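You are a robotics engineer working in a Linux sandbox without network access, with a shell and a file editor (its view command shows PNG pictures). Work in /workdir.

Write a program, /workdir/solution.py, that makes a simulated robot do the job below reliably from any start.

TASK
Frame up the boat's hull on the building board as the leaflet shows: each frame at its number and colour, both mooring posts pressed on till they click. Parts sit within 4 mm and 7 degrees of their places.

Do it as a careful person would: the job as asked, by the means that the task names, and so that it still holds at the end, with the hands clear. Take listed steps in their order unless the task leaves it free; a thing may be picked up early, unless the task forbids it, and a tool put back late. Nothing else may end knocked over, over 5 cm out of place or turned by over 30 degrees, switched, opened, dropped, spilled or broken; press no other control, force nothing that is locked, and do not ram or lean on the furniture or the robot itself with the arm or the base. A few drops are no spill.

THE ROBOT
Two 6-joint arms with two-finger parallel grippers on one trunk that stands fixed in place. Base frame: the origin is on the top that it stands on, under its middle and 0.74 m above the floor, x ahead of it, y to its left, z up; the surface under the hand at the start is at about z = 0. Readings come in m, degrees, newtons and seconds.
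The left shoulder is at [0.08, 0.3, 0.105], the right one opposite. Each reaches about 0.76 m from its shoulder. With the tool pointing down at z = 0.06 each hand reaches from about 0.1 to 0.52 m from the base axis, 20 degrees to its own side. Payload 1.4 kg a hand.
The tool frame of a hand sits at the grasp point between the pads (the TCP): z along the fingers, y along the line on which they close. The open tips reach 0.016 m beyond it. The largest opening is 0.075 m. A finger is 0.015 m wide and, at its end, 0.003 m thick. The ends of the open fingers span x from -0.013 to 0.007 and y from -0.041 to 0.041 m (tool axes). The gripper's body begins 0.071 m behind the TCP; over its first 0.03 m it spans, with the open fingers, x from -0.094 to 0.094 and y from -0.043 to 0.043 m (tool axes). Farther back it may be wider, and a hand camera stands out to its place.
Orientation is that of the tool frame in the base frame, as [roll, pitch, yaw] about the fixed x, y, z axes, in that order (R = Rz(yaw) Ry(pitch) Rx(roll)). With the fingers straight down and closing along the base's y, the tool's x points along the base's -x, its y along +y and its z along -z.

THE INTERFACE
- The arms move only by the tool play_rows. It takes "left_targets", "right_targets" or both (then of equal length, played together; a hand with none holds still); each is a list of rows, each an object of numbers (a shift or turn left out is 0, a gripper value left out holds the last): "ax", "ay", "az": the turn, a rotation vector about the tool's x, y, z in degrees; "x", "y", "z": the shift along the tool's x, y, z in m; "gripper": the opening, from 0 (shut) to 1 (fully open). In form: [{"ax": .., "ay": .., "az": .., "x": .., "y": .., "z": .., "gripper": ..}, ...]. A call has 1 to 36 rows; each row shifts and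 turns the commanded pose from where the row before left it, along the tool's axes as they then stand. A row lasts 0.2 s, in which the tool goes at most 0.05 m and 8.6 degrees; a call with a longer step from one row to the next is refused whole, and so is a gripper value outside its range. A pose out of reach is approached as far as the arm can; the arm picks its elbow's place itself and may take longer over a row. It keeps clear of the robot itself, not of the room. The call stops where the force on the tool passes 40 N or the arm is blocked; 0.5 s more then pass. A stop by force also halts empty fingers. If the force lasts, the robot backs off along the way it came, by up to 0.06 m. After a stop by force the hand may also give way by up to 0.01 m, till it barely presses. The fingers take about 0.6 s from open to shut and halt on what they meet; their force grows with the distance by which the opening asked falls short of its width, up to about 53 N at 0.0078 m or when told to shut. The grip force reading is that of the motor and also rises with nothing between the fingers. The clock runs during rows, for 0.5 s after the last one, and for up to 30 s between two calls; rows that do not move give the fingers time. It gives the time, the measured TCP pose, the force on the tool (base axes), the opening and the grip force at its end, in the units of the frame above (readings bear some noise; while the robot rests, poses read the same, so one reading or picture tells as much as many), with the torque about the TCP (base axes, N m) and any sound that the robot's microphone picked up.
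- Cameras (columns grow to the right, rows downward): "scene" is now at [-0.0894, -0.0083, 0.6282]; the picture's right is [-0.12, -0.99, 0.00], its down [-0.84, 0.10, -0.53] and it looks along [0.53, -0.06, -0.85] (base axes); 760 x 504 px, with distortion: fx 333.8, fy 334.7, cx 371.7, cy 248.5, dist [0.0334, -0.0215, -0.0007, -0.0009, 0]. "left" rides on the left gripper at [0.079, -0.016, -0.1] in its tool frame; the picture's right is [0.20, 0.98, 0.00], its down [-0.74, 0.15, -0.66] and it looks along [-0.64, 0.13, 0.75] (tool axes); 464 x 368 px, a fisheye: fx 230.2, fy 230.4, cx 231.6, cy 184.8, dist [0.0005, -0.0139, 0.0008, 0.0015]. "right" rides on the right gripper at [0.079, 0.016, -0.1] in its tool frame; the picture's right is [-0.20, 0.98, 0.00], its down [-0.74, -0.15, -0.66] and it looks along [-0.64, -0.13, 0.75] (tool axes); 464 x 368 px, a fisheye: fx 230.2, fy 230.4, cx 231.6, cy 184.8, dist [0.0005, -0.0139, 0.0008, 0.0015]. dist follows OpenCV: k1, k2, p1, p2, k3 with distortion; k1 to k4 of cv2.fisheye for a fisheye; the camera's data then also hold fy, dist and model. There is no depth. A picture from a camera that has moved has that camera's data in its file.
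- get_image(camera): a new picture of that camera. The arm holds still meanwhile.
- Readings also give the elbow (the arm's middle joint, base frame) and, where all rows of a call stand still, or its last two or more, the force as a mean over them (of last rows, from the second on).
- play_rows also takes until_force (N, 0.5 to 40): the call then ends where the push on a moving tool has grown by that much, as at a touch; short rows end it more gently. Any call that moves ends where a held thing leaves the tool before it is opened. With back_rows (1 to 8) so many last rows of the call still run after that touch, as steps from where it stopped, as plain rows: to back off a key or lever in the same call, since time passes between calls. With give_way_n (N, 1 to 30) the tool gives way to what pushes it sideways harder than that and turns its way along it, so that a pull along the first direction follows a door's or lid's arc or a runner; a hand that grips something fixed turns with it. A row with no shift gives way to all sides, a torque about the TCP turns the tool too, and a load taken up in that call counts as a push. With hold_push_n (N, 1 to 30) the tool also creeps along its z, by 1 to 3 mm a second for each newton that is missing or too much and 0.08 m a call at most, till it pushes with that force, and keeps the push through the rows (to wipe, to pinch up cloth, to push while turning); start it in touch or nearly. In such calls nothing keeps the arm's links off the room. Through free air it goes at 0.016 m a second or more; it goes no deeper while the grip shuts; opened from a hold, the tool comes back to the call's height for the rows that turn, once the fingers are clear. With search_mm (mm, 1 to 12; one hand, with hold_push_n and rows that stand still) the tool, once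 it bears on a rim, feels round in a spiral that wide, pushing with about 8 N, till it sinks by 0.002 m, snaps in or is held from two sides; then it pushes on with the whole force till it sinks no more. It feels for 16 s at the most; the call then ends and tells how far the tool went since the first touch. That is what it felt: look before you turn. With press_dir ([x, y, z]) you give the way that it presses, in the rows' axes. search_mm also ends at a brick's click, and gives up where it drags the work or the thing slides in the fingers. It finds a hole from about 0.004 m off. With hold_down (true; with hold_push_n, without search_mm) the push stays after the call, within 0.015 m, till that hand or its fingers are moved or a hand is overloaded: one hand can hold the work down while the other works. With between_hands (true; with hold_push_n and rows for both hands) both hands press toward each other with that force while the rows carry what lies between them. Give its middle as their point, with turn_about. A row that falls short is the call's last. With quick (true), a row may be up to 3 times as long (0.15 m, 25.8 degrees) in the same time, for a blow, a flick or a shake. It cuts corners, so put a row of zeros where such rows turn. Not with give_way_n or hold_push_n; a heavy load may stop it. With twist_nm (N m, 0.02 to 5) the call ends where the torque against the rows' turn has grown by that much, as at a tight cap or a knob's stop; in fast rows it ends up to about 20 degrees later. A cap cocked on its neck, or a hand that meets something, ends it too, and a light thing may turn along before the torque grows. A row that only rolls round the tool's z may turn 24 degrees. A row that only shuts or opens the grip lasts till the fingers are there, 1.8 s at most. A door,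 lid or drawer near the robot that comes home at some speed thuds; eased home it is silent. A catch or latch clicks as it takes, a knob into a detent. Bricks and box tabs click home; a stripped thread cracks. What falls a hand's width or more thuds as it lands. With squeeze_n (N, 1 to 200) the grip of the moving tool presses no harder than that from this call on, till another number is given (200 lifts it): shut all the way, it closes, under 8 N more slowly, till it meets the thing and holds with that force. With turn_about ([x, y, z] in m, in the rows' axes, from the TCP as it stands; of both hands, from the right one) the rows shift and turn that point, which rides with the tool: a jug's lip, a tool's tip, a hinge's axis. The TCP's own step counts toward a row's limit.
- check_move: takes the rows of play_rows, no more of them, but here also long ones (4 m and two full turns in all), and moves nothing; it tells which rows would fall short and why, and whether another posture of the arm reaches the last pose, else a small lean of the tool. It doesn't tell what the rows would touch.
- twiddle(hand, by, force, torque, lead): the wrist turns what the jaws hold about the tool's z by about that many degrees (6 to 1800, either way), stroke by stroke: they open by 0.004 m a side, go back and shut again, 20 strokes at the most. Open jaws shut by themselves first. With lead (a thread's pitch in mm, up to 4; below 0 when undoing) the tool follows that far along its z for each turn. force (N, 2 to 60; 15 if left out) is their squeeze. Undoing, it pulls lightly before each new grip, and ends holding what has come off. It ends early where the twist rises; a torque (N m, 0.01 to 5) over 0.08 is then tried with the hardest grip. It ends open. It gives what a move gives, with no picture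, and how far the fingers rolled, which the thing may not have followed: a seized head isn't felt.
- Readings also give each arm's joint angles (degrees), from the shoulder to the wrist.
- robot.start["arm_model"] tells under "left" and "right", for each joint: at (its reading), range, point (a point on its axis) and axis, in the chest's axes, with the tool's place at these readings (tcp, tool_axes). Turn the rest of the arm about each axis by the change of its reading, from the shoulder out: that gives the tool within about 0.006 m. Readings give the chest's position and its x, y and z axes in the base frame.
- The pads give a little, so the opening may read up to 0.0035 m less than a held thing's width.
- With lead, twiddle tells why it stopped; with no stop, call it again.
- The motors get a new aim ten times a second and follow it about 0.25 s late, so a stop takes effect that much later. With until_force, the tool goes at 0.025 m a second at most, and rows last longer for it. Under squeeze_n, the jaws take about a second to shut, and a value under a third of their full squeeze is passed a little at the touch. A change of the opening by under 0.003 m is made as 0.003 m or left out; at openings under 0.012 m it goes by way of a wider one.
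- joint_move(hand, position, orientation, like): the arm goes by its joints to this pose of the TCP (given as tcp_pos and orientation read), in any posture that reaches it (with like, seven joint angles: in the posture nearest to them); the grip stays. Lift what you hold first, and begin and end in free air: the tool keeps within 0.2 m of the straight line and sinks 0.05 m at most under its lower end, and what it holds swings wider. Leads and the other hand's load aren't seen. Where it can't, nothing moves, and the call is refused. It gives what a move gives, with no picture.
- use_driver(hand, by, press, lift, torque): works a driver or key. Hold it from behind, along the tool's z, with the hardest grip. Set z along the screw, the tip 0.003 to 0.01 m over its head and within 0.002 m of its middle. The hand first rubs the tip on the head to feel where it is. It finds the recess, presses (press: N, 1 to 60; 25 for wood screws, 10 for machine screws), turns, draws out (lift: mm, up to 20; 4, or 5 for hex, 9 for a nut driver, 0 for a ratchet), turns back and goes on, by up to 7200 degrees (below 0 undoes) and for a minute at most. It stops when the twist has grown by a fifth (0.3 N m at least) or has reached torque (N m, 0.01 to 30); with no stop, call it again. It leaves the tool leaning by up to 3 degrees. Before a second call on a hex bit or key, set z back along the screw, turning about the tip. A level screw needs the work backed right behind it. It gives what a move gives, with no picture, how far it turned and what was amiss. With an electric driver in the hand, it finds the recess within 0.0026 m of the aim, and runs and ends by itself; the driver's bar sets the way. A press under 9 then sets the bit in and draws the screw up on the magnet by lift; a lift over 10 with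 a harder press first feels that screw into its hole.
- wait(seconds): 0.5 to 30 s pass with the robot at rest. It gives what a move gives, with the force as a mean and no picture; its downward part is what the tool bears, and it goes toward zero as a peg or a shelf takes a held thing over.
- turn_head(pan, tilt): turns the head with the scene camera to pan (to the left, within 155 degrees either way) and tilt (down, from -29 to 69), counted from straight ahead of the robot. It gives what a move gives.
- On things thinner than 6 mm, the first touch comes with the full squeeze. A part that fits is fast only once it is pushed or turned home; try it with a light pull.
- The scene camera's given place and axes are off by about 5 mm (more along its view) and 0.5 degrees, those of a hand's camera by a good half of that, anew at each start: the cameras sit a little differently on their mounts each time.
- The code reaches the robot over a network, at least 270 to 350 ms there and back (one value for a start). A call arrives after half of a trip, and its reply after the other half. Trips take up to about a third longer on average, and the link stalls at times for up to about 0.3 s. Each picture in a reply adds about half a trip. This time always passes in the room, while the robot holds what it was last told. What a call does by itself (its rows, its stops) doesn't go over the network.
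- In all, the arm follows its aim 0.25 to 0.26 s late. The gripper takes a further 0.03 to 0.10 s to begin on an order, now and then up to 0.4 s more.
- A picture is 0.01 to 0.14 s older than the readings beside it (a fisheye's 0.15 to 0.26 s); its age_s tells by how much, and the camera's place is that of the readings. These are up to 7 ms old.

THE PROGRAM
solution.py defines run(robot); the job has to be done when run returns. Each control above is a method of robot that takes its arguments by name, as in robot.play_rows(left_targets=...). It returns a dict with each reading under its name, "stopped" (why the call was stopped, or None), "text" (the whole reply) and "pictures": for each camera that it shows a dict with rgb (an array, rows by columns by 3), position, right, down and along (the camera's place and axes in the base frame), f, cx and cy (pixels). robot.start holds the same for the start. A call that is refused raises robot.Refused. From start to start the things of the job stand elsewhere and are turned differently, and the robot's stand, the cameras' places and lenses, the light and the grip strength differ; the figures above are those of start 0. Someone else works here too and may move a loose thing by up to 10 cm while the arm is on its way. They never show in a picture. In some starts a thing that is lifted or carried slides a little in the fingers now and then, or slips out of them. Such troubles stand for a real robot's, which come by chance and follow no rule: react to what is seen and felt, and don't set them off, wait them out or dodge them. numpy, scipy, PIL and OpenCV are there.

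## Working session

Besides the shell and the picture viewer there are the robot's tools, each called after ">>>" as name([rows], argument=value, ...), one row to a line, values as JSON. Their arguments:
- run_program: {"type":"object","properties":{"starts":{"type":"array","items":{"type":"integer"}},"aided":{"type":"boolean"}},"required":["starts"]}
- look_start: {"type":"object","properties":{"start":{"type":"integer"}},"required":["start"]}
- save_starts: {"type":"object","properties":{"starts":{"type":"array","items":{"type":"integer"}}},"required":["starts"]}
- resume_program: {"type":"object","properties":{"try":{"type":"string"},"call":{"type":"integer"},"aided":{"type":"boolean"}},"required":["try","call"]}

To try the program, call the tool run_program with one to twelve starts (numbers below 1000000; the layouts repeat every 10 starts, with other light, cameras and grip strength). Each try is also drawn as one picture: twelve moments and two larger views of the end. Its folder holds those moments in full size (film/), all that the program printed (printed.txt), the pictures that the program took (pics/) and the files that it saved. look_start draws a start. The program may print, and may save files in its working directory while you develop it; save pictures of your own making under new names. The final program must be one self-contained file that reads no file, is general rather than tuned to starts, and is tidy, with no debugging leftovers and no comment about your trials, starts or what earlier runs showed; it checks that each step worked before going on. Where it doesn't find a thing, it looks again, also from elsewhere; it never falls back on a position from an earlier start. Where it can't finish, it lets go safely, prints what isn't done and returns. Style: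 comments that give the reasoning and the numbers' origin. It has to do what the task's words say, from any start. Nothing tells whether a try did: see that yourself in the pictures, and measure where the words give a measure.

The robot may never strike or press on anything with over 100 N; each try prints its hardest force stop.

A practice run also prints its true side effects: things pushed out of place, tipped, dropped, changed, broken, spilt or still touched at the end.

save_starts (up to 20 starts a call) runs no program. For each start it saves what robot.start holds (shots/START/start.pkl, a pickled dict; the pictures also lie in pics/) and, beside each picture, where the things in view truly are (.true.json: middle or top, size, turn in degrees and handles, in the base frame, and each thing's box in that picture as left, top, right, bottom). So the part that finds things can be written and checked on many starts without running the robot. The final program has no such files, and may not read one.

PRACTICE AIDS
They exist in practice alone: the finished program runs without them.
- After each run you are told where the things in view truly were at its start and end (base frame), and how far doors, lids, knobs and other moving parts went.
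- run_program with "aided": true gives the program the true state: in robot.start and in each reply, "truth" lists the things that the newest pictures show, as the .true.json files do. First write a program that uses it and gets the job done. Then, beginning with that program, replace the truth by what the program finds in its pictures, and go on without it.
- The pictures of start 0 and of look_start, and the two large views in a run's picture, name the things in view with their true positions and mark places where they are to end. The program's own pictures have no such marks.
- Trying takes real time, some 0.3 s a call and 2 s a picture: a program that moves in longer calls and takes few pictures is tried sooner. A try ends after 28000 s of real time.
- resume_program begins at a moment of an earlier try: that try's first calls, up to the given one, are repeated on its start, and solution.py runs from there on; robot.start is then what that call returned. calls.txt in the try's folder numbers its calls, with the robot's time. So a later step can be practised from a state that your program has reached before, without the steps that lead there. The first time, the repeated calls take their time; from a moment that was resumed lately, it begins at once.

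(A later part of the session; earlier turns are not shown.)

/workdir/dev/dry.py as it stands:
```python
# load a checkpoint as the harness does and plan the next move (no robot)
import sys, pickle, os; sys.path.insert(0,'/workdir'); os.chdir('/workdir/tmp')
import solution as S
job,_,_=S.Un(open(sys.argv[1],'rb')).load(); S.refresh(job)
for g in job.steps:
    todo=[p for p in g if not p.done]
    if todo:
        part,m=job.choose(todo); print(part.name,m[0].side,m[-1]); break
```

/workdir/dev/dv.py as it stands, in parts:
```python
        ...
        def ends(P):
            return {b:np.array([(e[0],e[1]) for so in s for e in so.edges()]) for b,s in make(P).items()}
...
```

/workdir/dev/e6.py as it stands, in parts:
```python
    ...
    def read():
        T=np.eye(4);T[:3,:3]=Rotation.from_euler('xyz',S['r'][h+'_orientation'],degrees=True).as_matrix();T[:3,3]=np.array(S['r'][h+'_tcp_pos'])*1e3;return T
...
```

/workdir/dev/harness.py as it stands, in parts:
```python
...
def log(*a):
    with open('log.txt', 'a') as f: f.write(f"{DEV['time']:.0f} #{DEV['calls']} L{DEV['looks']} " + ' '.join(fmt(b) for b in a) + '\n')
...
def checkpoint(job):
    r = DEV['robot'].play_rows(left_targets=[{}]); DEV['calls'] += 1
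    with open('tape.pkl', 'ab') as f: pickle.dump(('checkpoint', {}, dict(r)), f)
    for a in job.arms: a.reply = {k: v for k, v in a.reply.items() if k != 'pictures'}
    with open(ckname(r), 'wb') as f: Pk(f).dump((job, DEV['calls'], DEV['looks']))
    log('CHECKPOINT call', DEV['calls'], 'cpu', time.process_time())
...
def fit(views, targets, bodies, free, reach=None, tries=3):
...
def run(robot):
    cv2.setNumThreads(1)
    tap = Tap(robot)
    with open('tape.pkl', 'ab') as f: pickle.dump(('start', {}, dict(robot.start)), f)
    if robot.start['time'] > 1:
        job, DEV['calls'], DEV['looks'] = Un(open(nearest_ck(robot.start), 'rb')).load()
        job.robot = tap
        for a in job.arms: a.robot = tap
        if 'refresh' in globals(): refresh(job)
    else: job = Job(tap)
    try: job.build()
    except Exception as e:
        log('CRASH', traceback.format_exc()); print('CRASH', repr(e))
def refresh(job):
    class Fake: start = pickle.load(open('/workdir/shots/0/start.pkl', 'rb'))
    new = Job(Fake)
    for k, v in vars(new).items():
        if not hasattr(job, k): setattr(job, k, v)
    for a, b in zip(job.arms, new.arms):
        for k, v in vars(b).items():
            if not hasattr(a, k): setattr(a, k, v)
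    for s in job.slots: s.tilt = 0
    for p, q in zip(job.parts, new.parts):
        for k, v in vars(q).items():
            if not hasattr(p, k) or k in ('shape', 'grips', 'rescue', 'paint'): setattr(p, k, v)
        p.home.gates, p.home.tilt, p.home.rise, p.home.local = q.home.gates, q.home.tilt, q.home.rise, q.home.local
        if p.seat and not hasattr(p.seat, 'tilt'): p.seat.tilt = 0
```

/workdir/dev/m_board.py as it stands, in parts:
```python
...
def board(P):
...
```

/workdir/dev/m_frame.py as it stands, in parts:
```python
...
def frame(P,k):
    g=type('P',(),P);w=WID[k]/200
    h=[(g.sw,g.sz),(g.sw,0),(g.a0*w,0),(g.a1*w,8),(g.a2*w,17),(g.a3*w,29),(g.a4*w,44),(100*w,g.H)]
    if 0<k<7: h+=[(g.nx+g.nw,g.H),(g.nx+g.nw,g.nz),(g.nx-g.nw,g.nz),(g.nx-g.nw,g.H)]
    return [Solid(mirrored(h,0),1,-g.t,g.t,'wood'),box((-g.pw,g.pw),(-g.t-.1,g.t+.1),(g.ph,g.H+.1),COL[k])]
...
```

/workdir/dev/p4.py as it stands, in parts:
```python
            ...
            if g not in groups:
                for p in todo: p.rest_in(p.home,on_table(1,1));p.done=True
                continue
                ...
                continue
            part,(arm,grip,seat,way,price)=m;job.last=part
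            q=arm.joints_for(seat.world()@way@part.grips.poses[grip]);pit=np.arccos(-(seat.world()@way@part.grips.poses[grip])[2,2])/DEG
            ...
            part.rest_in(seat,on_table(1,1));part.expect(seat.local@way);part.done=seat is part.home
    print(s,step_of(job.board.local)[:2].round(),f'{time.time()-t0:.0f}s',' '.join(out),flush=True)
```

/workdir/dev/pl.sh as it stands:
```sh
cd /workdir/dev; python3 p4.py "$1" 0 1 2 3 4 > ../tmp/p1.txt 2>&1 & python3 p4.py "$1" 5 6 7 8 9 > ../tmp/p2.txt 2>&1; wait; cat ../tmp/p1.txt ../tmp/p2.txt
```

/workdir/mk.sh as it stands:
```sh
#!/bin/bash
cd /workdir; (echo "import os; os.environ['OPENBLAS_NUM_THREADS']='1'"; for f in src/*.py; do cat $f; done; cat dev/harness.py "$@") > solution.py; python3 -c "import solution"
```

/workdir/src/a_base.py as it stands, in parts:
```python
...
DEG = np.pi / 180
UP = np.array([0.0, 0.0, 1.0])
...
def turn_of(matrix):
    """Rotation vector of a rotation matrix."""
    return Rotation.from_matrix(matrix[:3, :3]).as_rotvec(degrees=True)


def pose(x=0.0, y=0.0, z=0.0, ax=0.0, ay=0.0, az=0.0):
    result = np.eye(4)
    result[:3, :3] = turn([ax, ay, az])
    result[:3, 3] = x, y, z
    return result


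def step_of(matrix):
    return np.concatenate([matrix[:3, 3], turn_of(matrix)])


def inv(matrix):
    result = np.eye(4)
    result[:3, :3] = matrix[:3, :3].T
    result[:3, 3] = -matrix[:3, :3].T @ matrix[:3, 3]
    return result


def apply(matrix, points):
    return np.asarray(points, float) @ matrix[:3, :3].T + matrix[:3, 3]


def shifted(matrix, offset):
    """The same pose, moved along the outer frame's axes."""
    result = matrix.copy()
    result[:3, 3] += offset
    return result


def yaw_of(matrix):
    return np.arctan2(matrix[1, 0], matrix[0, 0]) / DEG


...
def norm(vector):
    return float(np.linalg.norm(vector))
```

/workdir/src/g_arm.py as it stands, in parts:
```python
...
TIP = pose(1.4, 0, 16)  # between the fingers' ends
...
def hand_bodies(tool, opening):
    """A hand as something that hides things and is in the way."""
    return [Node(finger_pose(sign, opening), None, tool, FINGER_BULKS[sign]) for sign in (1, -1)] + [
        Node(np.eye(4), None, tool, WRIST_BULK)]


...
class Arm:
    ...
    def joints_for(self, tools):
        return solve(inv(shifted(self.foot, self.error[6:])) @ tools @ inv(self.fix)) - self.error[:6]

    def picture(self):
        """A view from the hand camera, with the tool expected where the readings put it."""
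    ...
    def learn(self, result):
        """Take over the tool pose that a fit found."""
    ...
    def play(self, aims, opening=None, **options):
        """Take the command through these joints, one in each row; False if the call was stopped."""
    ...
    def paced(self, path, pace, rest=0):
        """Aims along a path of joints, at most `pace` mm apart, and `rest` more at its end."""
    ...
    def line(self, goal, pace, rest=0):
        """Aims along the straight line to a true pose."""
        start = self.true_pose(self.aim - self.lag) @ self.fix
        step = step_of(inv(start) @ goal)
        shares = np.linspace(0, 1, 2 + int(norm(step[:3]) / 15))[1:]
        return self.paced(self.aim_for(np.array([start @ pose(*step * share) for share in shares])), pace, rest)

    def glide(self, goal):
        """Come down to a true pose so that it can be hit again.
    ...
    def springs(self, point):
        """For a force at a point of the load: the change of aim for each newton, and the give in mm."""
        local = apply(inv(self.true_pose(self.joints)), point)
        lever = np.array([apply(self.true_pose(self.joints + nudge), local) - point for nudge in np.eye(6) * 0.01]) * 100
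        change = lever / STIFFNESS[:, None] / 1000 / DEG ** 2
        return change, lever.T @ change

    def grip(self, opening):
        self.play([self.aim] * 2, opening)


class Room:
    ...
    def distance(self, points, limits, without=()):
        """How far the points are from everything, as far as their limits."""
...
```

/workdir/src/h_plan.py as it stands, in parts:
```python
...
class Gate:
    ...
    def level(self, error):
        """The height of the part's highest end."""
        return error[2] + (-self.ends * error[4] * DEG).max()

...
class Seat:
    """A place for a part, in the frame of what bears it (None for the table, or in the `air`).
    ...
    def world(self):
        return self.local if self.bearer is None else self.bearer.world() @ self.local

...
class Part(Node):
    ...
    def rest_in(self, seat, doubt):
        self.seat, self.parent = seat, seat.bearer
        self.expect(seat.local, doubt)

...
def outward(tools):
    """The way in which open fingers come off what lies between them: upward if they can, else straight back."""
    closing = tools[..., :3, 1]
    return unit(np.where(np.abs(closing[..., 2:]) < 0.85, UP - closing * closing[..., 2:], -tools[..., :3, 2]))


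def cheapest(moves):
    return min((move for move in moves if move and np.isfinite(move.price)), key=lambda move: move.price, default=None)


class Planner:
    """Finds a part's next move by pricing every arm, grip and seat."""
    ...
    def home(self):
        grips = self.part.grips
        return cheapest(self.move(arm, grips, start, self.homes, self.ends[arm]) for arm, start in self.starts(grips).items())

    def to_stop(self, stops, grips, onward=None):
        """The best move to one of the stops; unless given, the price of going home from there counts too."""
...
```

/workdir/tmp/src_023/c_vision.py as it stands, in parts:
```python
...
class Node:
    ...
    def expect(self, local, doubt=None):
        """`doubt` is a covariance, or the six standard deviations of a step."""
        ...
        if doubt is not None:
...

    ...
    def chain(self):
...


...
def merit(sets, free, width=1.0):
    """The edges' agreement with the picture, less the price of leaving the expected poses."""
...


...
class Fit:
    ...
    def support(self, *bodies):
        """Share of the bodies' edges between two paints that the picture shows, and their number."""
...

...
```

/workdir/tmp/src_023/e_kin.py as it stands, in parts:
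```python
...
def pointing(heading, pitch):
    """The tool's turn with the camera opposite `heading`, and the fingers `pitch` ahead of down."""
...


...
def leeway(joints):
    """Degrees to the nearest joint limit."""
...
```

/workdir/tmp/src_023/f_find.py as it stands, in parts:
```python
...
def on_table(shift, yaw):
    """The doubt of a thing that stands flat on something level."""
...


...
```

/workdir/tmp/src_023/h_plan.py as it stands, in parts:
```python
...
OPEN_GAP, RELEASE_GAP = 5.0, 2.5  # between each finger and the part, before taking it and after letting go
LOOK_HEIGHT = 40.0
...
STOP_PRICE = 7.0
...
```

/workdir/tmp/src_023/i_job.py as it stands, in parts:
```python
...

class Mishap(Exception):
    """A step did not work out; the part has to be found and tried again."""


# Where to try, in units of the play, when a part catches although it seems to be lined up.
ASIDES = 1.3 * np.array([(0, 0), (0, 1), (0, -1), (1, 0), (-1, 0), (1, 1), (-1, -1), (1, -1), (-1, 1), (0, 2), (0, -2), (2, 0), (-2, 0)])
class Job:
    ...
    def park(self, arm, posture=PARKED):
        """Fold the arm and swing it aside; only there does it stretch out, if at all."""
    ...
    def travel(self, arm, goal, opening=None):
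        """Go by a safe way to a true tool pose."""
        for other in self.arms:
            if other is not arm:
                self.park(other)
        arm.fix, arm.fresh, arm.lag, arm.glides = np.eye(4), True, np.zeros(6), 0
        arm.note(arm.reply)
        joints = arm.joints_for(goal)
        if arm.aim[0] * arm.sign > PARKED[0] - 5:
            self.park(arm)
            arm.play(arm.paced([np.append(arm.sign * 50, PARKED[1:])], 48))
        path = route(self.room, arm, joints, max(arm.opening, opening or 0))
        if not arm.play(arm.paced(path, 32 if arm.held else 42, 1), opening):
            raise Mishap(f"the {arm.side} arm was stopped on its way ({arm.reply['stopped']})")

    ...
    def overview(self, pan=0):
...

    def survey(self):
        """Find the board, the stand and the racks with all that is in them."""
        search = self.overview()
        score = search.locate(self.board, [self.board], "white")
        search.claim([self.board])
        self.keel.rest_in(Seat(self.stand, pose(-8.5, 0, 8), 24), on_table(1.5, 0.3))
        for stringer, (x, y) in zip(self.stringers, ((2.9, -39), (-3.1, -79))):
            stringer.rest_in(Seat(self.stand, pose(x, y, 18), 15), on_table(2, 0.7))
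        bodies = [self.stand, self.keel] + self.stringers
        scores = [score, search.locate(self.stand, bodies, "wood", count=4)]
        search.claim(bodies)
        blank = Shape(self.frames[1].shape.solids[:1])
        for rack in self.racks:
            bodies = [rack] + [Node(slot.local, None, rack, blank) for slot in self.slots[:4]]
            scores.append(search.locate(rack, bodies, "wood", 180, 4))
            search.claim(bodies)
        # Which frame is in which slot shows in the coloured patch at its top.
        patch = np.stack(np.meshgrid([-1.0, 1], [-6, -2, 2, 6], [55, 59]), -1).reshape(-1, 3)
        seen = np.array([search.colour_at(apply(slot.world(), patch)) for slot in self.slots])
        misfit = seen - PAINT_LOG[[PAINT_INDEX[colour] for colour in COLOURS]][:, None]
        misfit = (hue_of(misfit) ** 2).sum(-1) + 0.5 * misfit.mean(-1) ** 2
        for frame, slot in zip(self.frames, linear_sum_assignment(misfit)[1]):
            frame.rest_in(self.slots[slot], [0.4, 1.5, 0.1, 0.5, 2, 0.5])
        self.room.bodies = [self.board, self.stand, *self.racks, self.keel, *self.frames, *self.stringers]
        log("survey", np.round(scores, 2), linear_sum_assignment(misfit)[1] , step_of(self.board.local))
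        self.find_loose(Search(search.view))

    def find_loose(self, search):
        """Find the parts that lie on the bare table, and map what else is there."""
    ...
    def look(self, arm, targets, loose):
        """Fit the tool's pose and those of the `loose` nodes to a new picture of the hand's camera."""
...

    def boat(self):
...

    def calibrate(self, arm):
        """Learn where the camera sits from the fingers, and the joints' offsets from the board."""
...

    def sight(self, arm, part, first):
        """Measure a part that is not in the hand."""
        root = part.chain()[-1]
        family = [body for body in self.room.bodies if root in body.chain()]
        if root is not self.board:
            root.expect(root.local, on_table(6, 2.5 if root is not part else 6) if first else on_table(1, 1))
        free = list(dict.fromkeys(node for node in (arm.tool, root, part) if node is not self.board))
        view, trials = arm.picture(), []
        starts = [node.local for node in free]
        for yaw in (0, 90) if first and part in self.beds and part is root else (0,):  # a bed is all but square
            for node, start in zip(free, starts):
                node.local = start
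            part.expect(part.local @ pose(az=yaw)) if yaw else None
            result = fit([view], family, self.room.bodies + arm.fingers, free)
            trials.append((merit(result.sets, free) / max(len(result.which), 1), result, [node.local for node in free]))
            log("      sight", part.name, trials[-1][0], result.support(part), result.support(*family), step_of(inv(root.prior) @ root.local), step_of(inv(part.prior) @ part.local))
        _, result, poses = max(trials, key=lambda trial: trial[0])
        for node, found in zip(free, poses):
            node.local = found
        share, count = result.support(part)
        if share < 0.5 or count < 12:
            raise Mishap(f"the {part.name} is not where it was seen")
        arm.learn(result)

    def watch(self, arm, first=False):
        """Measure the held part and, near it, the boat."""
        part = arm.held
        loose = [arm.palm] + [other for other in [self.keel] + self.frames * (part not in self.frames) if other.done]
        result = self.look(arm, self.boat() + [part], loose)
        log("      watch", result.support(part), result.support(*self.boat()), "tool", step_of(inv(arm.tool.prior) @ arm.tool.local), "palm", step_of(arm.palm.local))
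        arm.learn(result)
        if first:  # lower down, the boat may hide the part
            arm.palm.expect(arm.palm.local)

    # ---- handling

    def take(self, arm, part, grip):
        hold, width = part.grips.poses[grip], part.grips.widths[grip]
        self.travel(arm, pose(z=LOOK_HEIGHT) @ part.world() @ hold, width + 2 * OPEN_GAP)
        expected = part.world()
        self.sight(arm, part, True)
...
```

```bash
cd /workdir && python3 - <<'E'
p='/workdir/src/i_job.py'; s=open(p).read()
s=s.replace('''class Mishap(Exception):
    """A step did not work out; the part has to be found and tried again."""


''','')
s=s.replace('''            if other is not arm:
                self.park(other)''','''            if other is not arm and not other.held:
                self.park(other)''')
s=s.replace("((2.9, -39), (-3.1, -79))","((102.9, -39), (96.9, -79))")
i=s.index("    def sight(self")
s=s[:i]+'''    def sight(self, arm, part, first):
        """Measure a part that is not in this hand."""
        root = part.chain()[-1]
        family = [body for body in self.room.bodies if root in body.chain()]
        upright = root.local[2, 2] > 0.999 and not part.seat.air
        if root is not self.board:
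            shift, yaw = (6, 6 if root is part else 2.5) if first else (1, 1)
            root.expect(root.local, on_table(shift, yaw) if upright else [3 if first else 1] * 6)
        free = list(dict.fromkeys(node for node in (arm.tool, root, part) if node is not self.board))
        view, trials = arm.picture(), []
        starts = [node.local for node in free]
        for yaw in (0, 90) if first and upright and part in self.beds and part is root else (0,):  # a bed is all but square
            for node, start in zip(free, starts):
                node.local = start
            part.expect(part.local @ pose(az=yaw)) if yaw else None
            result = fit([view], family, self.room.bodies + arm.fingers, free)
            trials.append((merit(result.sets, free) / max(len(result.which), 1), result, [node.local for node in free]))
            log("      sight", part.name, trials[-1][0], result.support(part), result.support(*family), step_of(inv(root.prior) @ root.local), step_of(inv(part.prior) @ part.local))
        _, result, poses = max(trials, key=lambda trial: trial[0])
        for node, found in zip(free, poses):
            node.local = found
        share, count = result.support(part)
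        if share < 0.5 or count < 12:
            part.seat = None
            raise Mishap(f"the {part.name} is not where it was seen")
        arm.learn(result)

    def watch(self, arm, first=False):
        """Measure the held part and, near it, the boat."""
        part = arm.held
        loose = [arm.palm] + [other for other in [self.keel] + self.frames * (part not in self.frames) if other.done]
        result = self.look(arm, self.boat() + [part], loose)
        log("      watch", result.support(part), result.support(*self.boat()), "tool", step_of(inv(arm.tool.prior) @ arm.tool.local), "palm", step_of(arm.palm.local))
        arm.learn(result)
        if first:  # lower down, the boat may hide the part
            arm.palm.expect(arm.palm.local)

    # ---- handling

    def take(self, part, move):
        arm, hold = move.arm, move.hold

        def over(height):
            tool = part.world() @ hold
            return shifted(tool, outward(tool) * height)

        part.expect(part.local @ move.way)
        self.travel(arm, over(LOOK_HEIGHT), move.width + 2 * OPEN_GAP)
        expected = part.world()
        self.sight(arm, part, True)
        if norm(turn_of(inv(expected) @ part.world())) > 30:
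            return False
        offsets, out = apply(part.world(), part.shape.points) - (over(0) @ TIP)[:3, 3], outward(over(0))
        above = 8 + (offsets @ out)[np.linalg.norm(np.cross(offsets, out), axis=1) < move.width / 2 + 18].max()
        for _ in range(3):
            arm.glide(over(above))
            self.sight(arm, part, False)
            off = (inv(over(above) @ TIP) @ arm.tool.world() @ TIP)[:3, 3]
            log("  over", off)
            if norm(off) < 1.8:
                break
        if not arm.play(arm.line(over(0), 6), until_force=18):
            raise Mishap(f"the fingers met something on the way to the {part.name}")
        off = step_of(inv(over(0)) @ arm.tool.world())
        arm.grip(0)
        log("closed", arm.opening, "off", off)
        if not -4 < arm.opening - move.width < 3 or arm.opening < 1.5:
            arm.grip(move.width + 2 * OPEN_GAP)
            raise Mishap(f"the fingers did not close on the {part.name} as they should")
        # The pads centre the part and square it up; the rest stays as it was seen.
        arm.palm.expect(np.eye(4), [1.2, 0.4, 1.2, 0.8, 1.5, 0.6])
        part.parent, arm.held = arm.palm, part
        part.expect(inv(hold @ pose(off[0], 0, off[2], 0, off[4], 0)))
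        rise, part.seat = part.seat.rise, None
        for giver in self.arms:
            if giver is not arm and giver.held:
                self.let_go(giver, 60)
        if not arm.play(arm.line(pose(z=rise) @ arm.tool.world(), 10)):
            raise Mishap(f"the {part.name} did not come free")
        return True

    def let_go(self, arm, distance):
        self.room.bodies = [body for body in self.room.bodies if body.parent is not arm.tool]
        arm.held = None
        arm.grip(arm.opening + 2 * RELEASE_GAP + 3)
        arm.play(arm.line(shifted(arm.tool.world(), outward(arm.tool.world()) * distance), 12, 1))

    def line_up(self, arm, part, seat, at, place, play, stroke):
        """Bring the part to hover at `place`; `at` is where the command now puts it.

        A stroke up and down frees the joints, and they then follow a correction to about 0.4 mm."""
        for _ in range(4):
            seen = part.error(seat)[:3]
            if (np.abs(seen - place)[:2] < 0.7 * play)[play > 0].all() and -1.3 < (seen - place)[2] < 3:
                break
            heights = np.array([0.6, 1, 1, 0.7, 0.45, 0.25, 0.1, 0, 0]) * stroke
            arm.shift((place - at + np.outer(heights, UP)) @ seat.world()[:3, :3].T)
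            self.watch(arm)
            at = place + (part.error(seat)[:3] - place).clip(-4, 4) * [0.8, 0.8, 0.6] * np.append(play > 0, True)
            log("  peck", part.error(seat) - np.append(place, [0, seat.tilt, 0]))
        return at

    def lower(self, arm, part, seat, catches):
        """Take the part down through its gates; where it catches, lift it and try a little aside."""
        at, index = part.error(seat)[:3], 0
        for _ in range(10):
            gate = seat.gates[index]
            asides = list(dict.fromkeys(map(tuple, ASIDES * gate.play)))
            place = gate.hover(seat.tilt) + np.append(asides[max(catches[index] - 1, 0) % len(asides)], 0)
            stroke = min(seat.gates[index - 1].height - 4 - place[2], 10) if index else 10
            at = self.line_up(arm, part, seat, at, place, gate.play, stroke)
            if self.askew(part, seat) > 2.5:
                return False
            way = np.linspace(place, np.append(place[:2], gate.height - 5), 5)
            arm.shift((way - at)[int(norm(place - at) < 0.3):] @ seat.world()[:3, :3].T)
            at = way[-1]
            log("  gate", gate.height, part.error(seat))
            if gate.height and (gate.level(part.error(seat)) > gate.height - 3 or gate.ends.any()):
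                self.watch(arm)
            if gate.height and gate.level(part.error(seat)) > gate.height - 1.8:
                log("  STUCK", part.error(seat))
                index = np.argmin([abs(other.height - other.level(part.error(seat))) for other in seat.gates[:index + 1]])
                catches[index] += 1
            elif gate is seat.gates[-1]:
                way = np.linspace(at, at * [1, 1, 0] - 4 * UP, 3 + int(abs(at[2]) / 3))[1:]
                arm.shift((way - at) @ seat.world()[:3, :3].T)
                return True
            else:
                index += 1
        return False

    @staticmethod
    def askew(part, seat):
        """How far the part is turned from the way it should go in; 1 is just tolerable."""
        turned = part.error(seat)[3:] - [0, seat.tilt, 0]
        swing = np.abs(np.cross(turned * DEG, part.shape.corners)).max(0)
        return max(*(swing / [1.2, 1.2, 2.2 + seat.tilt]), norm(turned) / 1.5)

    def click(self, arm, part, seat):
        """Press a post down till it clicks."""
        change, give = arm.springs(part.world()[:3, 3])
        start = arm.aim
        for push in range(3, 34, 3):
            arm.play([start - change @ UP * (push - 1.5), start - change @ UP * push])
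            log("  press", push, part.error(seat), arm.reply[arm.side + "_force"])
            if "click" in arm.reply["text"]:
                break
        arm.play(arm.paced([start], 6))

    def insert(self, arm, part, seat):
        hover, catches = seat.gates[0].hover(seat.tilt) + 2 * UP, [0] * len(seat.gates)
        self.travel(arm, self.carrying(arm, seat, np.append(hover[:2], seat.rise)))
        for _ in range(4):
            self.watch(arm, True)
            for _ in range(5):
                arm.glide(self.carrying(arm, seat, hover))
                self.watch(arm)
                log("  hover", part.error(seat) - np.append(hover, [0, seat.tilt, 0]))
                if norm(part.error(seat)[:2] - hover[:2]) < 3 and self.askew(part, seat) < 1:
                    break
            if self.lower(arm, part, seat, catches):
                return
            arm.shift(np.outer(np.arange(4, max(hover[2] + 16 - part.error(seat)[2], 9), 4), UP))
        raise Mishap(f"the {part.name} does not go in")

    @staticmethod
    def carrying(arm, seat, offset):
        """The tool pose that holds the part so far from a seat."""
        return seat.world() @ pose(*offset, ay=seat.tilt) @ inv(arm.held.world()) @ arm.tool.world()

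    def put(self, arm, part, seat):
        if seat.air:
            self.travel(arm, self.carrying(arm, seat, 0 * UP))
            part.rest_in(seat, [3] * 6)
            self.room.bodies += hand_bodies(arm.tool, arm.opening)
            return
        if seat.gates:
            self.insert(arm, part, seat)
            if part in self.posts:
                self.click(arm, part, seat)
            log("  down", part.error(seat))
        else:
            self.travel(arm, pose(z=seat.rise) @ self.carrying(arm, seat, 0 * UP))
            arm.play(arm.line(pose(z=-6) @ self.carrying(arm, seat, 0 * UP), 4))
        arm.shift([2 * UP, 4 * UP])
        part.rest_in(seat, [0.7, 1, 3, 1.5, 1.5, 1] if seat.gates else on_table(2, 3))
        self.let_go(arm, 35)
        if part in self.beds and seat.gates:  # the frames hide a bed from where the hand now is
            self.travel(arm, self.viewpoint(arm, seat.world()[:3, 3]))
        self.sight(arm, part, False)
        log("RESULT", part.name, part.error(seat))
        if seat.gates and not self.seated(part, seat):
            part.rest_in(Seat(seat.bearer, part.local, seat.rise), [1] * 6)
            raise Mishap(f"the {part.name} does not sit right")
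        if seat.gates:
            part.expect(seat.local, [0.4, 0.4, 0.2, 0.5, 0.1, 0.15] if part is self.keel else [0.3, 0.2, 0.2, 0.3, 0.6, 1.5])
        part.done = seat in part.homes

    @staticmethod
    def seated(part, seat):
        """The task allows 4 mm and 7 degrees; a part that has caught on something is at least 3 mm too high."""
        error = part.error(seat)
        off = apply(pose(*error), part.middle) - part.middle
        return norm(off[:2]) < 3 and off[2] < 2 and norm(error[3:]) < 6

    def viewpoint(self, arm, place):
        """A tool pose that looks at a place on the boat from the robot's side."""
        tool = pose(*place + 60 * UP, az=yaw_of(self.board.world()) + 90) @ pose(-20) @ pointing(0, 30)
        return max((tool @ pose(back, 0, 0) for back in range(0, 90, 10)), key=lambda tool: min(leeway(arm.joints_for(tool)), 8))

    # ---- deciding

    def vacant(self, part, seats):
        others = [other.world()[:3, 3] for other in self.parts if other is not part and other.seat]
        middles = [apply(other.world(), other.middle) for other in self.parts if other is not part and other.seat]
        return [seat for seat in seats if all(norm(apply(seat.world(), part.middle) - middle) > 8 for middle in middles)]

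    def table_stops(self, part, face, count=3):
        """Roomy places near the table's middle for the part to lie on one of its faces, at eight turns."""
        lying = pose(z=-apply(face, part.shape.corners - part.middle)[:, 2].min()) @ face @ pose(*-part.middle)
        places = np.array(list(itertools.product(range(170, 400, 15), range(-180, 181, 15), [0])), float)
        seats = []
        for yaw in range(0, 360, 45):
            outline = apply(pose(az=yaw) @ lying, part.shape.points[::len(part.shape.points) // 30])
            points = (places[:, None] + outline).reshape(-1, 3)
            gaps = self.room.distance(points, np.full(len(points), 50.0), [part]).reshape(len(places), -1).min(1)
            rating = np.where(gaps > 10, gaps - np.hypot(places[:, 0] - 300, places[:, 1]) / 10, -np.inf)
            for _ in range(count):
                best = places[rating.argmax()]
                seats += [Seat(None, pose(*best, az=yaw) @ lying, 20)] * int(np.isfinite(rating.max()))
                rating[np.linalg.norm(places - best, axis=1) < 50] = -np.inf
        return seats

    def plan(self, part):
        """Home if one grip serves both ends; else by way of a stop, or of the other hand."""
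        planner = Planner(self.room, self.arms, part, self.vacant(part, part.homes))
        move = planner.home()
        if move and move.price < STOP_PRICE + 4:
            return move
        if part in self.frames:
            stops = self.vacant(part, [seat for frame in self.frames if frame is not part for seat in frame.homes])
        else:
            stops = [] if part is self.keel else self.table_stops(part, part.faces[0])
        return cheapest([move, planner.to_stop(stops, part.grips)])

    def choose(self, parts):
        """The next move.  A part that is on its way goes on; otherwise the hardest goes first, while there is room."""
        moves = [(part, self.plan(part)) for part in parts if part.seat]
        return max((entry for entry in moves if entry[1]), key=lambda entry: entry[1].price + 100 * (entry[0] is self.last), default=None)

    def build(self):
        if not self.room.bodies:
            self.survey()
            for arm in self.arms:
                self.calibrate(arm)
        for group in self.steps:
            while not all(part.done for part in group):
                checkpoint(self)
                if any(part.seat is None for part in group):
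                    self.find_loose(self.overview())
                part, move = self.choose([part for part in group if not part.done])
                self.last = part
                log("PLAN", part.name, move.arm.side, "home" if move.seat in part.homes else "stop", round(np.arccos(-move.hold[2, 2]) / DEG), apply(move.hold, [0, 0, 10]), move.price)
                try:
                    if self.take(part, move):
                        self.put(move.arm, part, move.seat)
                except Mishap as mishap:
                    log("MISHAP", mishap)
                    self.mishaps += 1
                    if move.arm.held or self.mishaps > 4 or part.seat is None and part.parent is not None:
                        raise
        for arm in self.arms:
            self.park(arm)
'''
s=s.replace("        others = [other.world()[:3, 3] for other in self.parts if other is not part and other.seat]\n","")
open(p,'w').write(s)

p='/workdir/dev/harness.py'; s=open(p).read()
i=s.index("def refresh(job):")
s=s[:i]+'''def refresh(job):
    """Carry an old pickled job over to the present shapes, grips and seats."""
    class Fake: start = pickle.load(open('/workdir/shots/0/start.pkl', 'rb'))
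    new = Job(Fake); new.robot = job.robot
    old = not hasattr(job.parts[0], 'homes')
    node = {id(a): b for a, b in zip([job.board, job.stand] + job.racks + job.parts, [new.board, new.stand] + new.racks + new.parts)}
    for a, b in zip([job.board, job.stand] + job.racks, [new.board, new.stand] + new.racks): b.local, b.prior = a.local, a.prior; b.doubt = getattr(a, 'doubt', None)
    seats = {id(a): b for a, b in zip(job.slots, new.slots)}
    for p, q in zip(job.parts, new.parts):
        seats.update({id(p.home): q.homes[0]} if old else {id(a): b for a, b in zip(p.homes, q.homes)})
    for p, q in zip(job.parts, new.parts):
        q.local, q.prior, q.doubt, q.done = p.local, p.prior, p.doubt, p.done
        q.parent = node.get(id(p.parent), p.parent)
        if p.seat: q.seat = seats.get(id(p.seat)) or Seat(node.get(id(p.seat.bearer)), p.seat.local, p.seat.rise, air=getattr(p.seat, 'air', False))
        if old and q in new.stringers: q.local = q.prior = q.local @ pose(100)
        if old and q.done and (q is new.keel or q in new.beds): q.local = q.prior = shifted(q.prior, [0, 0, 2 if q is new.keel else -2])
        if p is job.last: new.last = q
    for a, b in zip(job.arms, new.arms):
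        for k, v in vars(b).items():
            if not hasattr(a, k): setattr(a, k, v)
        if old: a.error[8] += 2
        a.held = node.get(id(a.held))
    new.arms, new.mishaps, new.room.gaps = job.arms, 0, job.room.gaps
    new.room.bodies = [node.get(id(b), b) for b in job.room.bodies]
    return new
'''
s=s.replace("if 'refresh' in globals(): refresh(job)","job = refresh(job)")
open(p,'w').write(s)
p='/workdir/dev/dry.py'; s=open(p).read()
s=s.replace("S.refresh(job)","job=S.refresh(job)").replace("m[0].side,m[-1]","m.arm.side,m.price")
open(p,'w').write(s)
p='/workdir/dev/p4.py'; s=open(p).read()
s=s.replace("""for p in todo: p.rest_in(p.home,on_table(1,1));p.done=True""","""for p in todo: p.rest_in(job.vacant(p,p.homes)[0],on_table(1,1));p.done=True""")
i=s.index("            part,(arm,grip"); j=s.index("    print(s,step_of")
s=s[:i]+'''            part,m=m;job.last=part;arm,seat=m.arm,m.seat
            q=arm.joints_for(seat.world()@m.hold);pit=np.arccos(-(seat.world()@m.hold)[2,2])/DEG
            out.append(f"{part.name.replace('frame ','f')[:5]}:{arm.side[0]}{'' if seat in part.homes else '>'}{m.price:.0f}/p{pit:.0f}e{q[2]:.0f}")
            part.rest_in(seat,on_table(1,1));part.done=seat in part.homes
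'''+s[j:]
open(p,'w').write(s)
E
rm -f tmp/sv?.pkl; ./mk.sh && time python3 dev/dry.py /workdir/runs/023_start14/$(ls runs/023_start14 | grep ck_ | sort -t_ -k2 -n | tail -1); ls runs/023_start14; grep CHECKP runs/023_start14/log.txt; time bash dev/pl.sh "[0,1,2,3,4,5]"
```

```text
first stringer right 0.812291058029228
L
calls.txt
ck_1017.4_-548_5427_1966_4685_-33_1107.pkl
ck_785.9_-521_5386_1957_4867_-970_1177.pkl
ck_819.1_-521_5386_1958_3039_-63_656.pkl
ck_895.1_4682_480_1031_-549_-5376_1972.pkl
ck_961.7_-546_5429_1965_4695_-428_1067.pkl
film
film.png
log.txt
pics
printed.txt
solution.py
tape.pkl
0 #447 L179 CHECKPOINT call 447 cpu 0.67
818 #465 L185 CHECKPOINT call 465 cpu 3.04
893 #506 L201 CHECKPOINT call 506 cpu 7.49
960 #541 L214 CHECKPOINT call 541 cpu 11.02
1016 #573 L227 CHECKPOINT call 573 cpu 14.40
0 [434. -51.] 7s keel:r1/p15e54 f1:l5/p35e88 f8:r4/p15e75 f5:l2/p35e47 f2:r2/p35e54 f3:r1/p25e52 f4:r1/p20e56 f7:r1/p20e79 f6:r1/p20e73 balla:r3/p15e58 servo:r2/p25e51 motor:r1/p25e58 first:l1/p20e55 secon:l1/p25e41 fored:r1/p25e81 after:l1/p25e56 secon:l2/p25e75 first:l>10/p25e93 first:r2/p25e69
Traceback (most recent call last):
  File "/workdir/dev/p4.py", line 32, in <module>
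    m=job.choose(todo)
  File "<string>", line 371, in choose
  File "<string>", line 359, in plan
  File "<string>", line 160, in __init__
  File "<string>", line 166, in strain
ValueError: matmul: Input operand 1 has a mismatch in its core dimension 0, with gufunc signature (n?,k),(k,m?)->(n?,m?) (size 4 is different from 1)
Traceback (most recent call last):
  File "/workdir/dev/p4.py", line 32, in <module>
    m=job.choose(todo)
  File "<string>", line 371, in choose
  File "<string>", line 359, in plan
  File "<string>", line 160, in __init__
  File "<string>", line 166, in strain
ValueError: matmul: Input operand 1 has a mismatch in its core dimension 0, with gufunc signature (n?,k),(k,m?)->(n?,m?) (size 4 is different from 1)
real	0m2.108s
user	0m2.034s
sys	0m0.064s

real	0m36.423s
user	0m50.932s
sys	0m0.864s
```

```bash
cd /workdir && python3 - <<'E'
p='/workdir/src/i_job.py'; s=open(p).read()
s=s.replace('''        middles = [apply(other.world(), other.middle) for other in self.parts if other is not part and other.seat]
''','''        middles = [apply(other.seat.world(), other.middle) for other in self.parts
                   if other is not part and other.seat and other.paint == part.paint and other is not self.keel]
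''')
open(p,'w').write(s)
E
./mk.sh; time bash dev/pl.sh "[0,1,2,3,4,5]"
```

```text
0 [434. -51.] 7s keel:r1/p15e54 f1:l5/p35e88 f8:r4/p15e75 f5:l2/p35e47 f2:r2/p35e54 f3:r1/p25e52 f4:r1/p20e56 f7:r1/p20e79 f6:r1/p20e73 balla:r3/p15e58 servo:r2/p25e51 motor:r1/p25e58 first:l1/p20e55 secon:l1/p25e41 fored:r1/p25e81 after:l1/p25e56 secon:l2/p25e75 first:l>10/p25e93 first:r2/p25e69
Traceback (most recent call last):
  File "/workdir/dev/p4.py", line 32, in <module>
    m=job.choose(todo)
  File "<string>", line 372, in choose
  File "<string>", line 360, in plan
  File "<string>", line 160, in __init__
  File "<string>", line 166, in strain
ValueError: matmul: Input operand 1 has a mismatch in its core dimension 0, with gufunc signature (n?,k),(k,m?)->(n?,m?) (size 4 is different from 1)
Traceback (most recent call last):
  File "/workdir/dev/p4.py", line 32, in <module>
    m=job.choose(todo)
  File "<string>", line 372, in choose
  File "<string>", line 360, in plan
  File "<string>", line 160, in __init__
  File "<string>", line 166, in strain
ValueError: matmul: Input operand 1 has a mismatch in its core dimension 0, with gufunc signature (n?,k),(k,m?)->(n?,m?) (size 4 is different from 1)
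real	0m12.818s
user	0m16.246s
sys	0m0.402s
```

```bash
cd /workdir && python3 - <<'E'
p='/workdir/src/i_job.py'; s=open(p).read()
s=s.replace("for part in parts if part.seat]","for part in parts if part.seat and self.vacant(part, part.homes)]")
open(p,'w').write(s)
E
./mk.sh; time bash dev/pl.sh "[0,1,2,3,4,5]"
```

```text
0 [434. -51.] 7s keel:r1/p15e54 f1:l5/p35e88 f8:r4/p15e75 f5:l2/p35e47 f2:r2/p35e54 f3:r1/p25e52 f4:r1/p20e56 f7:r1/p20e79 f6:r1/p20e73 balla:r3/p15e58 servo:r2/p25e51 motor:r1/p25e58 first:l1/p20e55 secon:l1/p25e41 fored:r1/p25e81 after:l1/p25e56 secon:l2/p25e75 first:l>10/p25e93 first:r2/p25e69
1 [492.   2.] 9s keel:l2/p40e48 f3:r>11/p35e47 f3:l2/p30e61 f2:r>11/p35e47 f2:l2/p30e69 f1:l5/p30e75 f8:r5/p30e75 f4:l2/p35e60 f5:r2/p30e50 f6:r1/p25e52 f7:r1/p25e61 servo:r>14/p0e67 servo:l6/p30e37 balla:r7/p30e36 motor:r6/p40e40 first:r1/p25e47 secon:l4/p40e38 after:l2/p30e66 fored:r1/p25e57 first:l2/p25e63
2 [494.  10.] 13s keel:r4/p35e52 f3:r>11/p30e48 f3:l2/p35e70 f2:r>11/p30e48 f2:l2/p35e78 f1:l5/p35e83 f8:r5/p30e73 f4:l3/p40e69 f5:l2/p35e50 f7:r1/p25e58 f6:r1/p25e49 servo:r>12/p0e67 servo:l4/p30e39 balla:r12/p30e33 motor:r8/p40e38 first:r1/p30e49 secon:r5/p40e34 fored:r1/p25e54 after:l1/p25e58 secon:l2/p25e64 first:l9/p50e36
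3 [501.   7.] 9s keel:r2/p40e42 f3:r>14/p25e57 f3:r4/p45e46 f2:l13/p60e102 f8:r6/p20e52 f1:l5/p35e81 f4:r3/p40e52 f6:r3/p25e47 f5:r2/p35e55 f7:r1/p25e57 servo:r>16/p0e71 servo:l8/p35e41 balla:r10/p35e37 motor:r10/p40e34 first:l1/p25e45 secon:l7/p40e34 fored:r3/p45e48 after:l1/p25e55 first:l2/p25e53
4 [490.  -2.] 9s keel:r1/p35e44 f2:r>12/p30e52 f2:l2/p35e77 f3:r6/p45e45 f8:r5/p20e58 f1:l5/p30e75 f6:r2/p25e54 f5:l2/p35e48 f4:r2/p35e48 f7:r1/p20e53 servo:r>14/p0e67 servo:l6/p30e37 balla:r5/p30e39 motor:r5/p40e42 first:l1/p25e48 secon:r4/p40e41 fored:r2/p30e67 after:l1/p25e57 secon:l2/p25e63 first:l>10/p25e93 first:r2/p25e64
5 [498.   4.] 9s keel:r2/p40e45 f2:r>11/p30e47 f2:l2/p35e75 f3:r7/p45e45 f1:l5/p30e74 f8:r5/p30e73 f6:r3/p25e49 f5:l2/p35e47 f4:l2/p30e50 f7:r1/p25e58 servo:r>16/p0e67 servo:l8/p35e40 balla:r9/p35e40 motor:r8/p40e37 secon:r1/p25e44 first:r5/p40e34 fored:r2/p30e63 after:l1/p25e55 secon:l2/p25e54 first:l>10/p25e93 first:r2/p25e53
6 [444. -53.] 7s keel:r1/p15e51 f1:l5/p40e92 f8:r4/p15e71 f5:l4/p40e51 f2:r3/p35e49 f7:r2/p15e69 f4:r2/p20e54 f3:r1/p25e50 f6:r1/p20e70 balla:r3/p15e55 servo:r2/p25e48 motor:r1/p25e54 secon:r1/p30e51 first:r1/p25e54 fored:r1/p25e78 after:l1/p30e57 secon:l2/p25e61 first:l>10/p25e93 first:r2/p25e80
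7 [431. -49.] 6s keel:l1/p30e49 f1:l5/p40e95 f8:r4/p15e75 f2:r3/p35e51 f5:l2/p35e48 f3:r1/p25e53 f7:r1/p20e79 f6:r1/p20e74 f4:r1/p20e57 balla:r3/p15e59 servo:r2/p25e52 motor:r1/p25e59 first:l1/p20e57 secon:r1/p25e60 fored:r1/p25e67 after:l1/p25e57 first:l2/p25e74 secon:l9/p50e36
8 [452. 161.] 23s keel:l1/p15e66 f8:l5/p30e63 f1:l4/p15e74 f6:l2/p35e86 f3:l2/p30e93 f2:l1/p25e89 f4:l1/p20e77 f7:l1/p20e58 f5:l1/p20e72 balla:r>11/p0e75 balla:l3/p15e56 servo:r>10/p0e74 servo:l2/p25e67 motor:r>9/p0e74 motor:l1/p25e64 first:l1/p25e63 secon:l1/p35e54 fored:r2/p35e46 after:l1/p25e83 first:l2/p25e44 secon:l2/p25e72
9 [487.   4.] 8s keel:r1/p35e43 f3:r>11/p30e51 f3:l2/p35e71 f2:l8/p55e100 f8:r5/p20e58 f1:l5/p30e77 f5:l2/p35e50 f4:l2/p30e54 f6:r1/p25e53 f7:r1/p20e53 servo:r>11/p0e67 servo:l4/p30e40 balla:r6/p30e39 motor:r5/p40e42 first:r1/p25e49 secon:r4/p40e40 fored:r1/p25e58 after:l1/p25e59 secon:l2/p25e58 first:l9/p50e37
real	1m49.024s
user	3m16.404s
sys	0m1.261s
```

```bash
cd /workdir && head -2 runs/023_start14/calls.txt; grep -n " 1017.4 " runs/023_start14/calls.txt
```

```text
1 5.4 s play_rows
2 10.6 s play_rows
573:573 1017.4 s play_rows
```

>>> resume_program(try="023_start14", call=573, aided=true)

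```text
start 14: the program ran to its end; ended at 1851 s after 516 calls; force stops 1, the hardest at 46 N; side effects: hf keel is still touched; hf afterdeck is still touched; hf post1 is still touched; picture: runs/024_start14/film.png
truly, at the start (base frame, m): plywood keel middle [0.274, 0.208, 0.049], turned -90.0 degrees; hull frame middle [0.182, -0.176, 0.04], turned -96.0 degrees; hull frame middle [0.228, -0.181, 0.04], turned -96.0 degrees; hull frame middle [0.274, -0.186, 0.04], turned -96.0 degrees; hull frame middle [0.32, -0.191, 0.04], turned -96.0 degrees; hull frame middle [0.278, -0.333, 0.04], turned -87.0 degrees; hull frame middle [0.324, -0.331, 0.04], turned -87.0 degrees; hull frame middle [0.369, -0.329, 0.04], turned -87.0 degrees; hull frame middle [0.415, -0.326, 0.04], turned -87.0 degrees; motor bed middle [0.3, -0.508, 0.016], turned -77.0 degrees; servo bed middle [0.356, -0.45, 0.016], turned -111.0 degrees; ballast saddle middle [0.515, -0.454, 0.012], turned -84.0 degrees; deck stringer middle [0.195, 0.211, 0.023], turned -90.0 degrees; deck stringer middle [0.235, 0.205, 0.023], turned -90.0 degrees; pointed foredeck middle [0.614, -0.318, 0.008], turned -91.0 degrees; rounded afterdeck middle [0.493, 0.331, 0.008], turned -125.0 degrees
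truly, at the end (base frame, m): plywood keel middle [0.49, -0.009, 0.058], turned -90.0 degrees; hull frame middle [0.49, -0.021, 0.054], turned 0.0 degrees; hull frame middle [0.49, 0.14, 0.054], turned -2.0 degrees; hull frame middle [0.49, -0.1, 0.054], turned 180.0 degrees; hull frame middle [0.49, 0.019, 0.054], turned 0.0 degrees; hull frame middle [0.49, 0.1, 0.054], turned 0.0 degrees; hull frame middle [0.49, -0.141, 0.054], turned 0.0 degrees; hull frame middle [0.49, 0.06, 0.054], turned 0.0 degrees; hull frame middle [0.49, -0.061, 0.054], turned 0.0 degrees; motor bed middle [0.49, -0.001, 0.062], turned 90.0 degrees; servo bed middle [0.49, 0.04, 0.061], turned -90.0 degrees; ballast saddle middle [0.49, -0.041, 0.058], turned 90.0 degrees; deck stringer middle [0.515, -0.002, 0.078], turned -90.0 degrees; deck stringer middle [0.467, -0.002, 0.08], turned -90.0 degrees; pointed foredeck middle [0.491, -0.154, 0.092], turned -88.0 degrees; rounded afterdeck middle [0.491, 0.145, 0.092], turned -92.0 degrees
CRASH Refused('row 1 steps farther than a row can; nothing moved')
```

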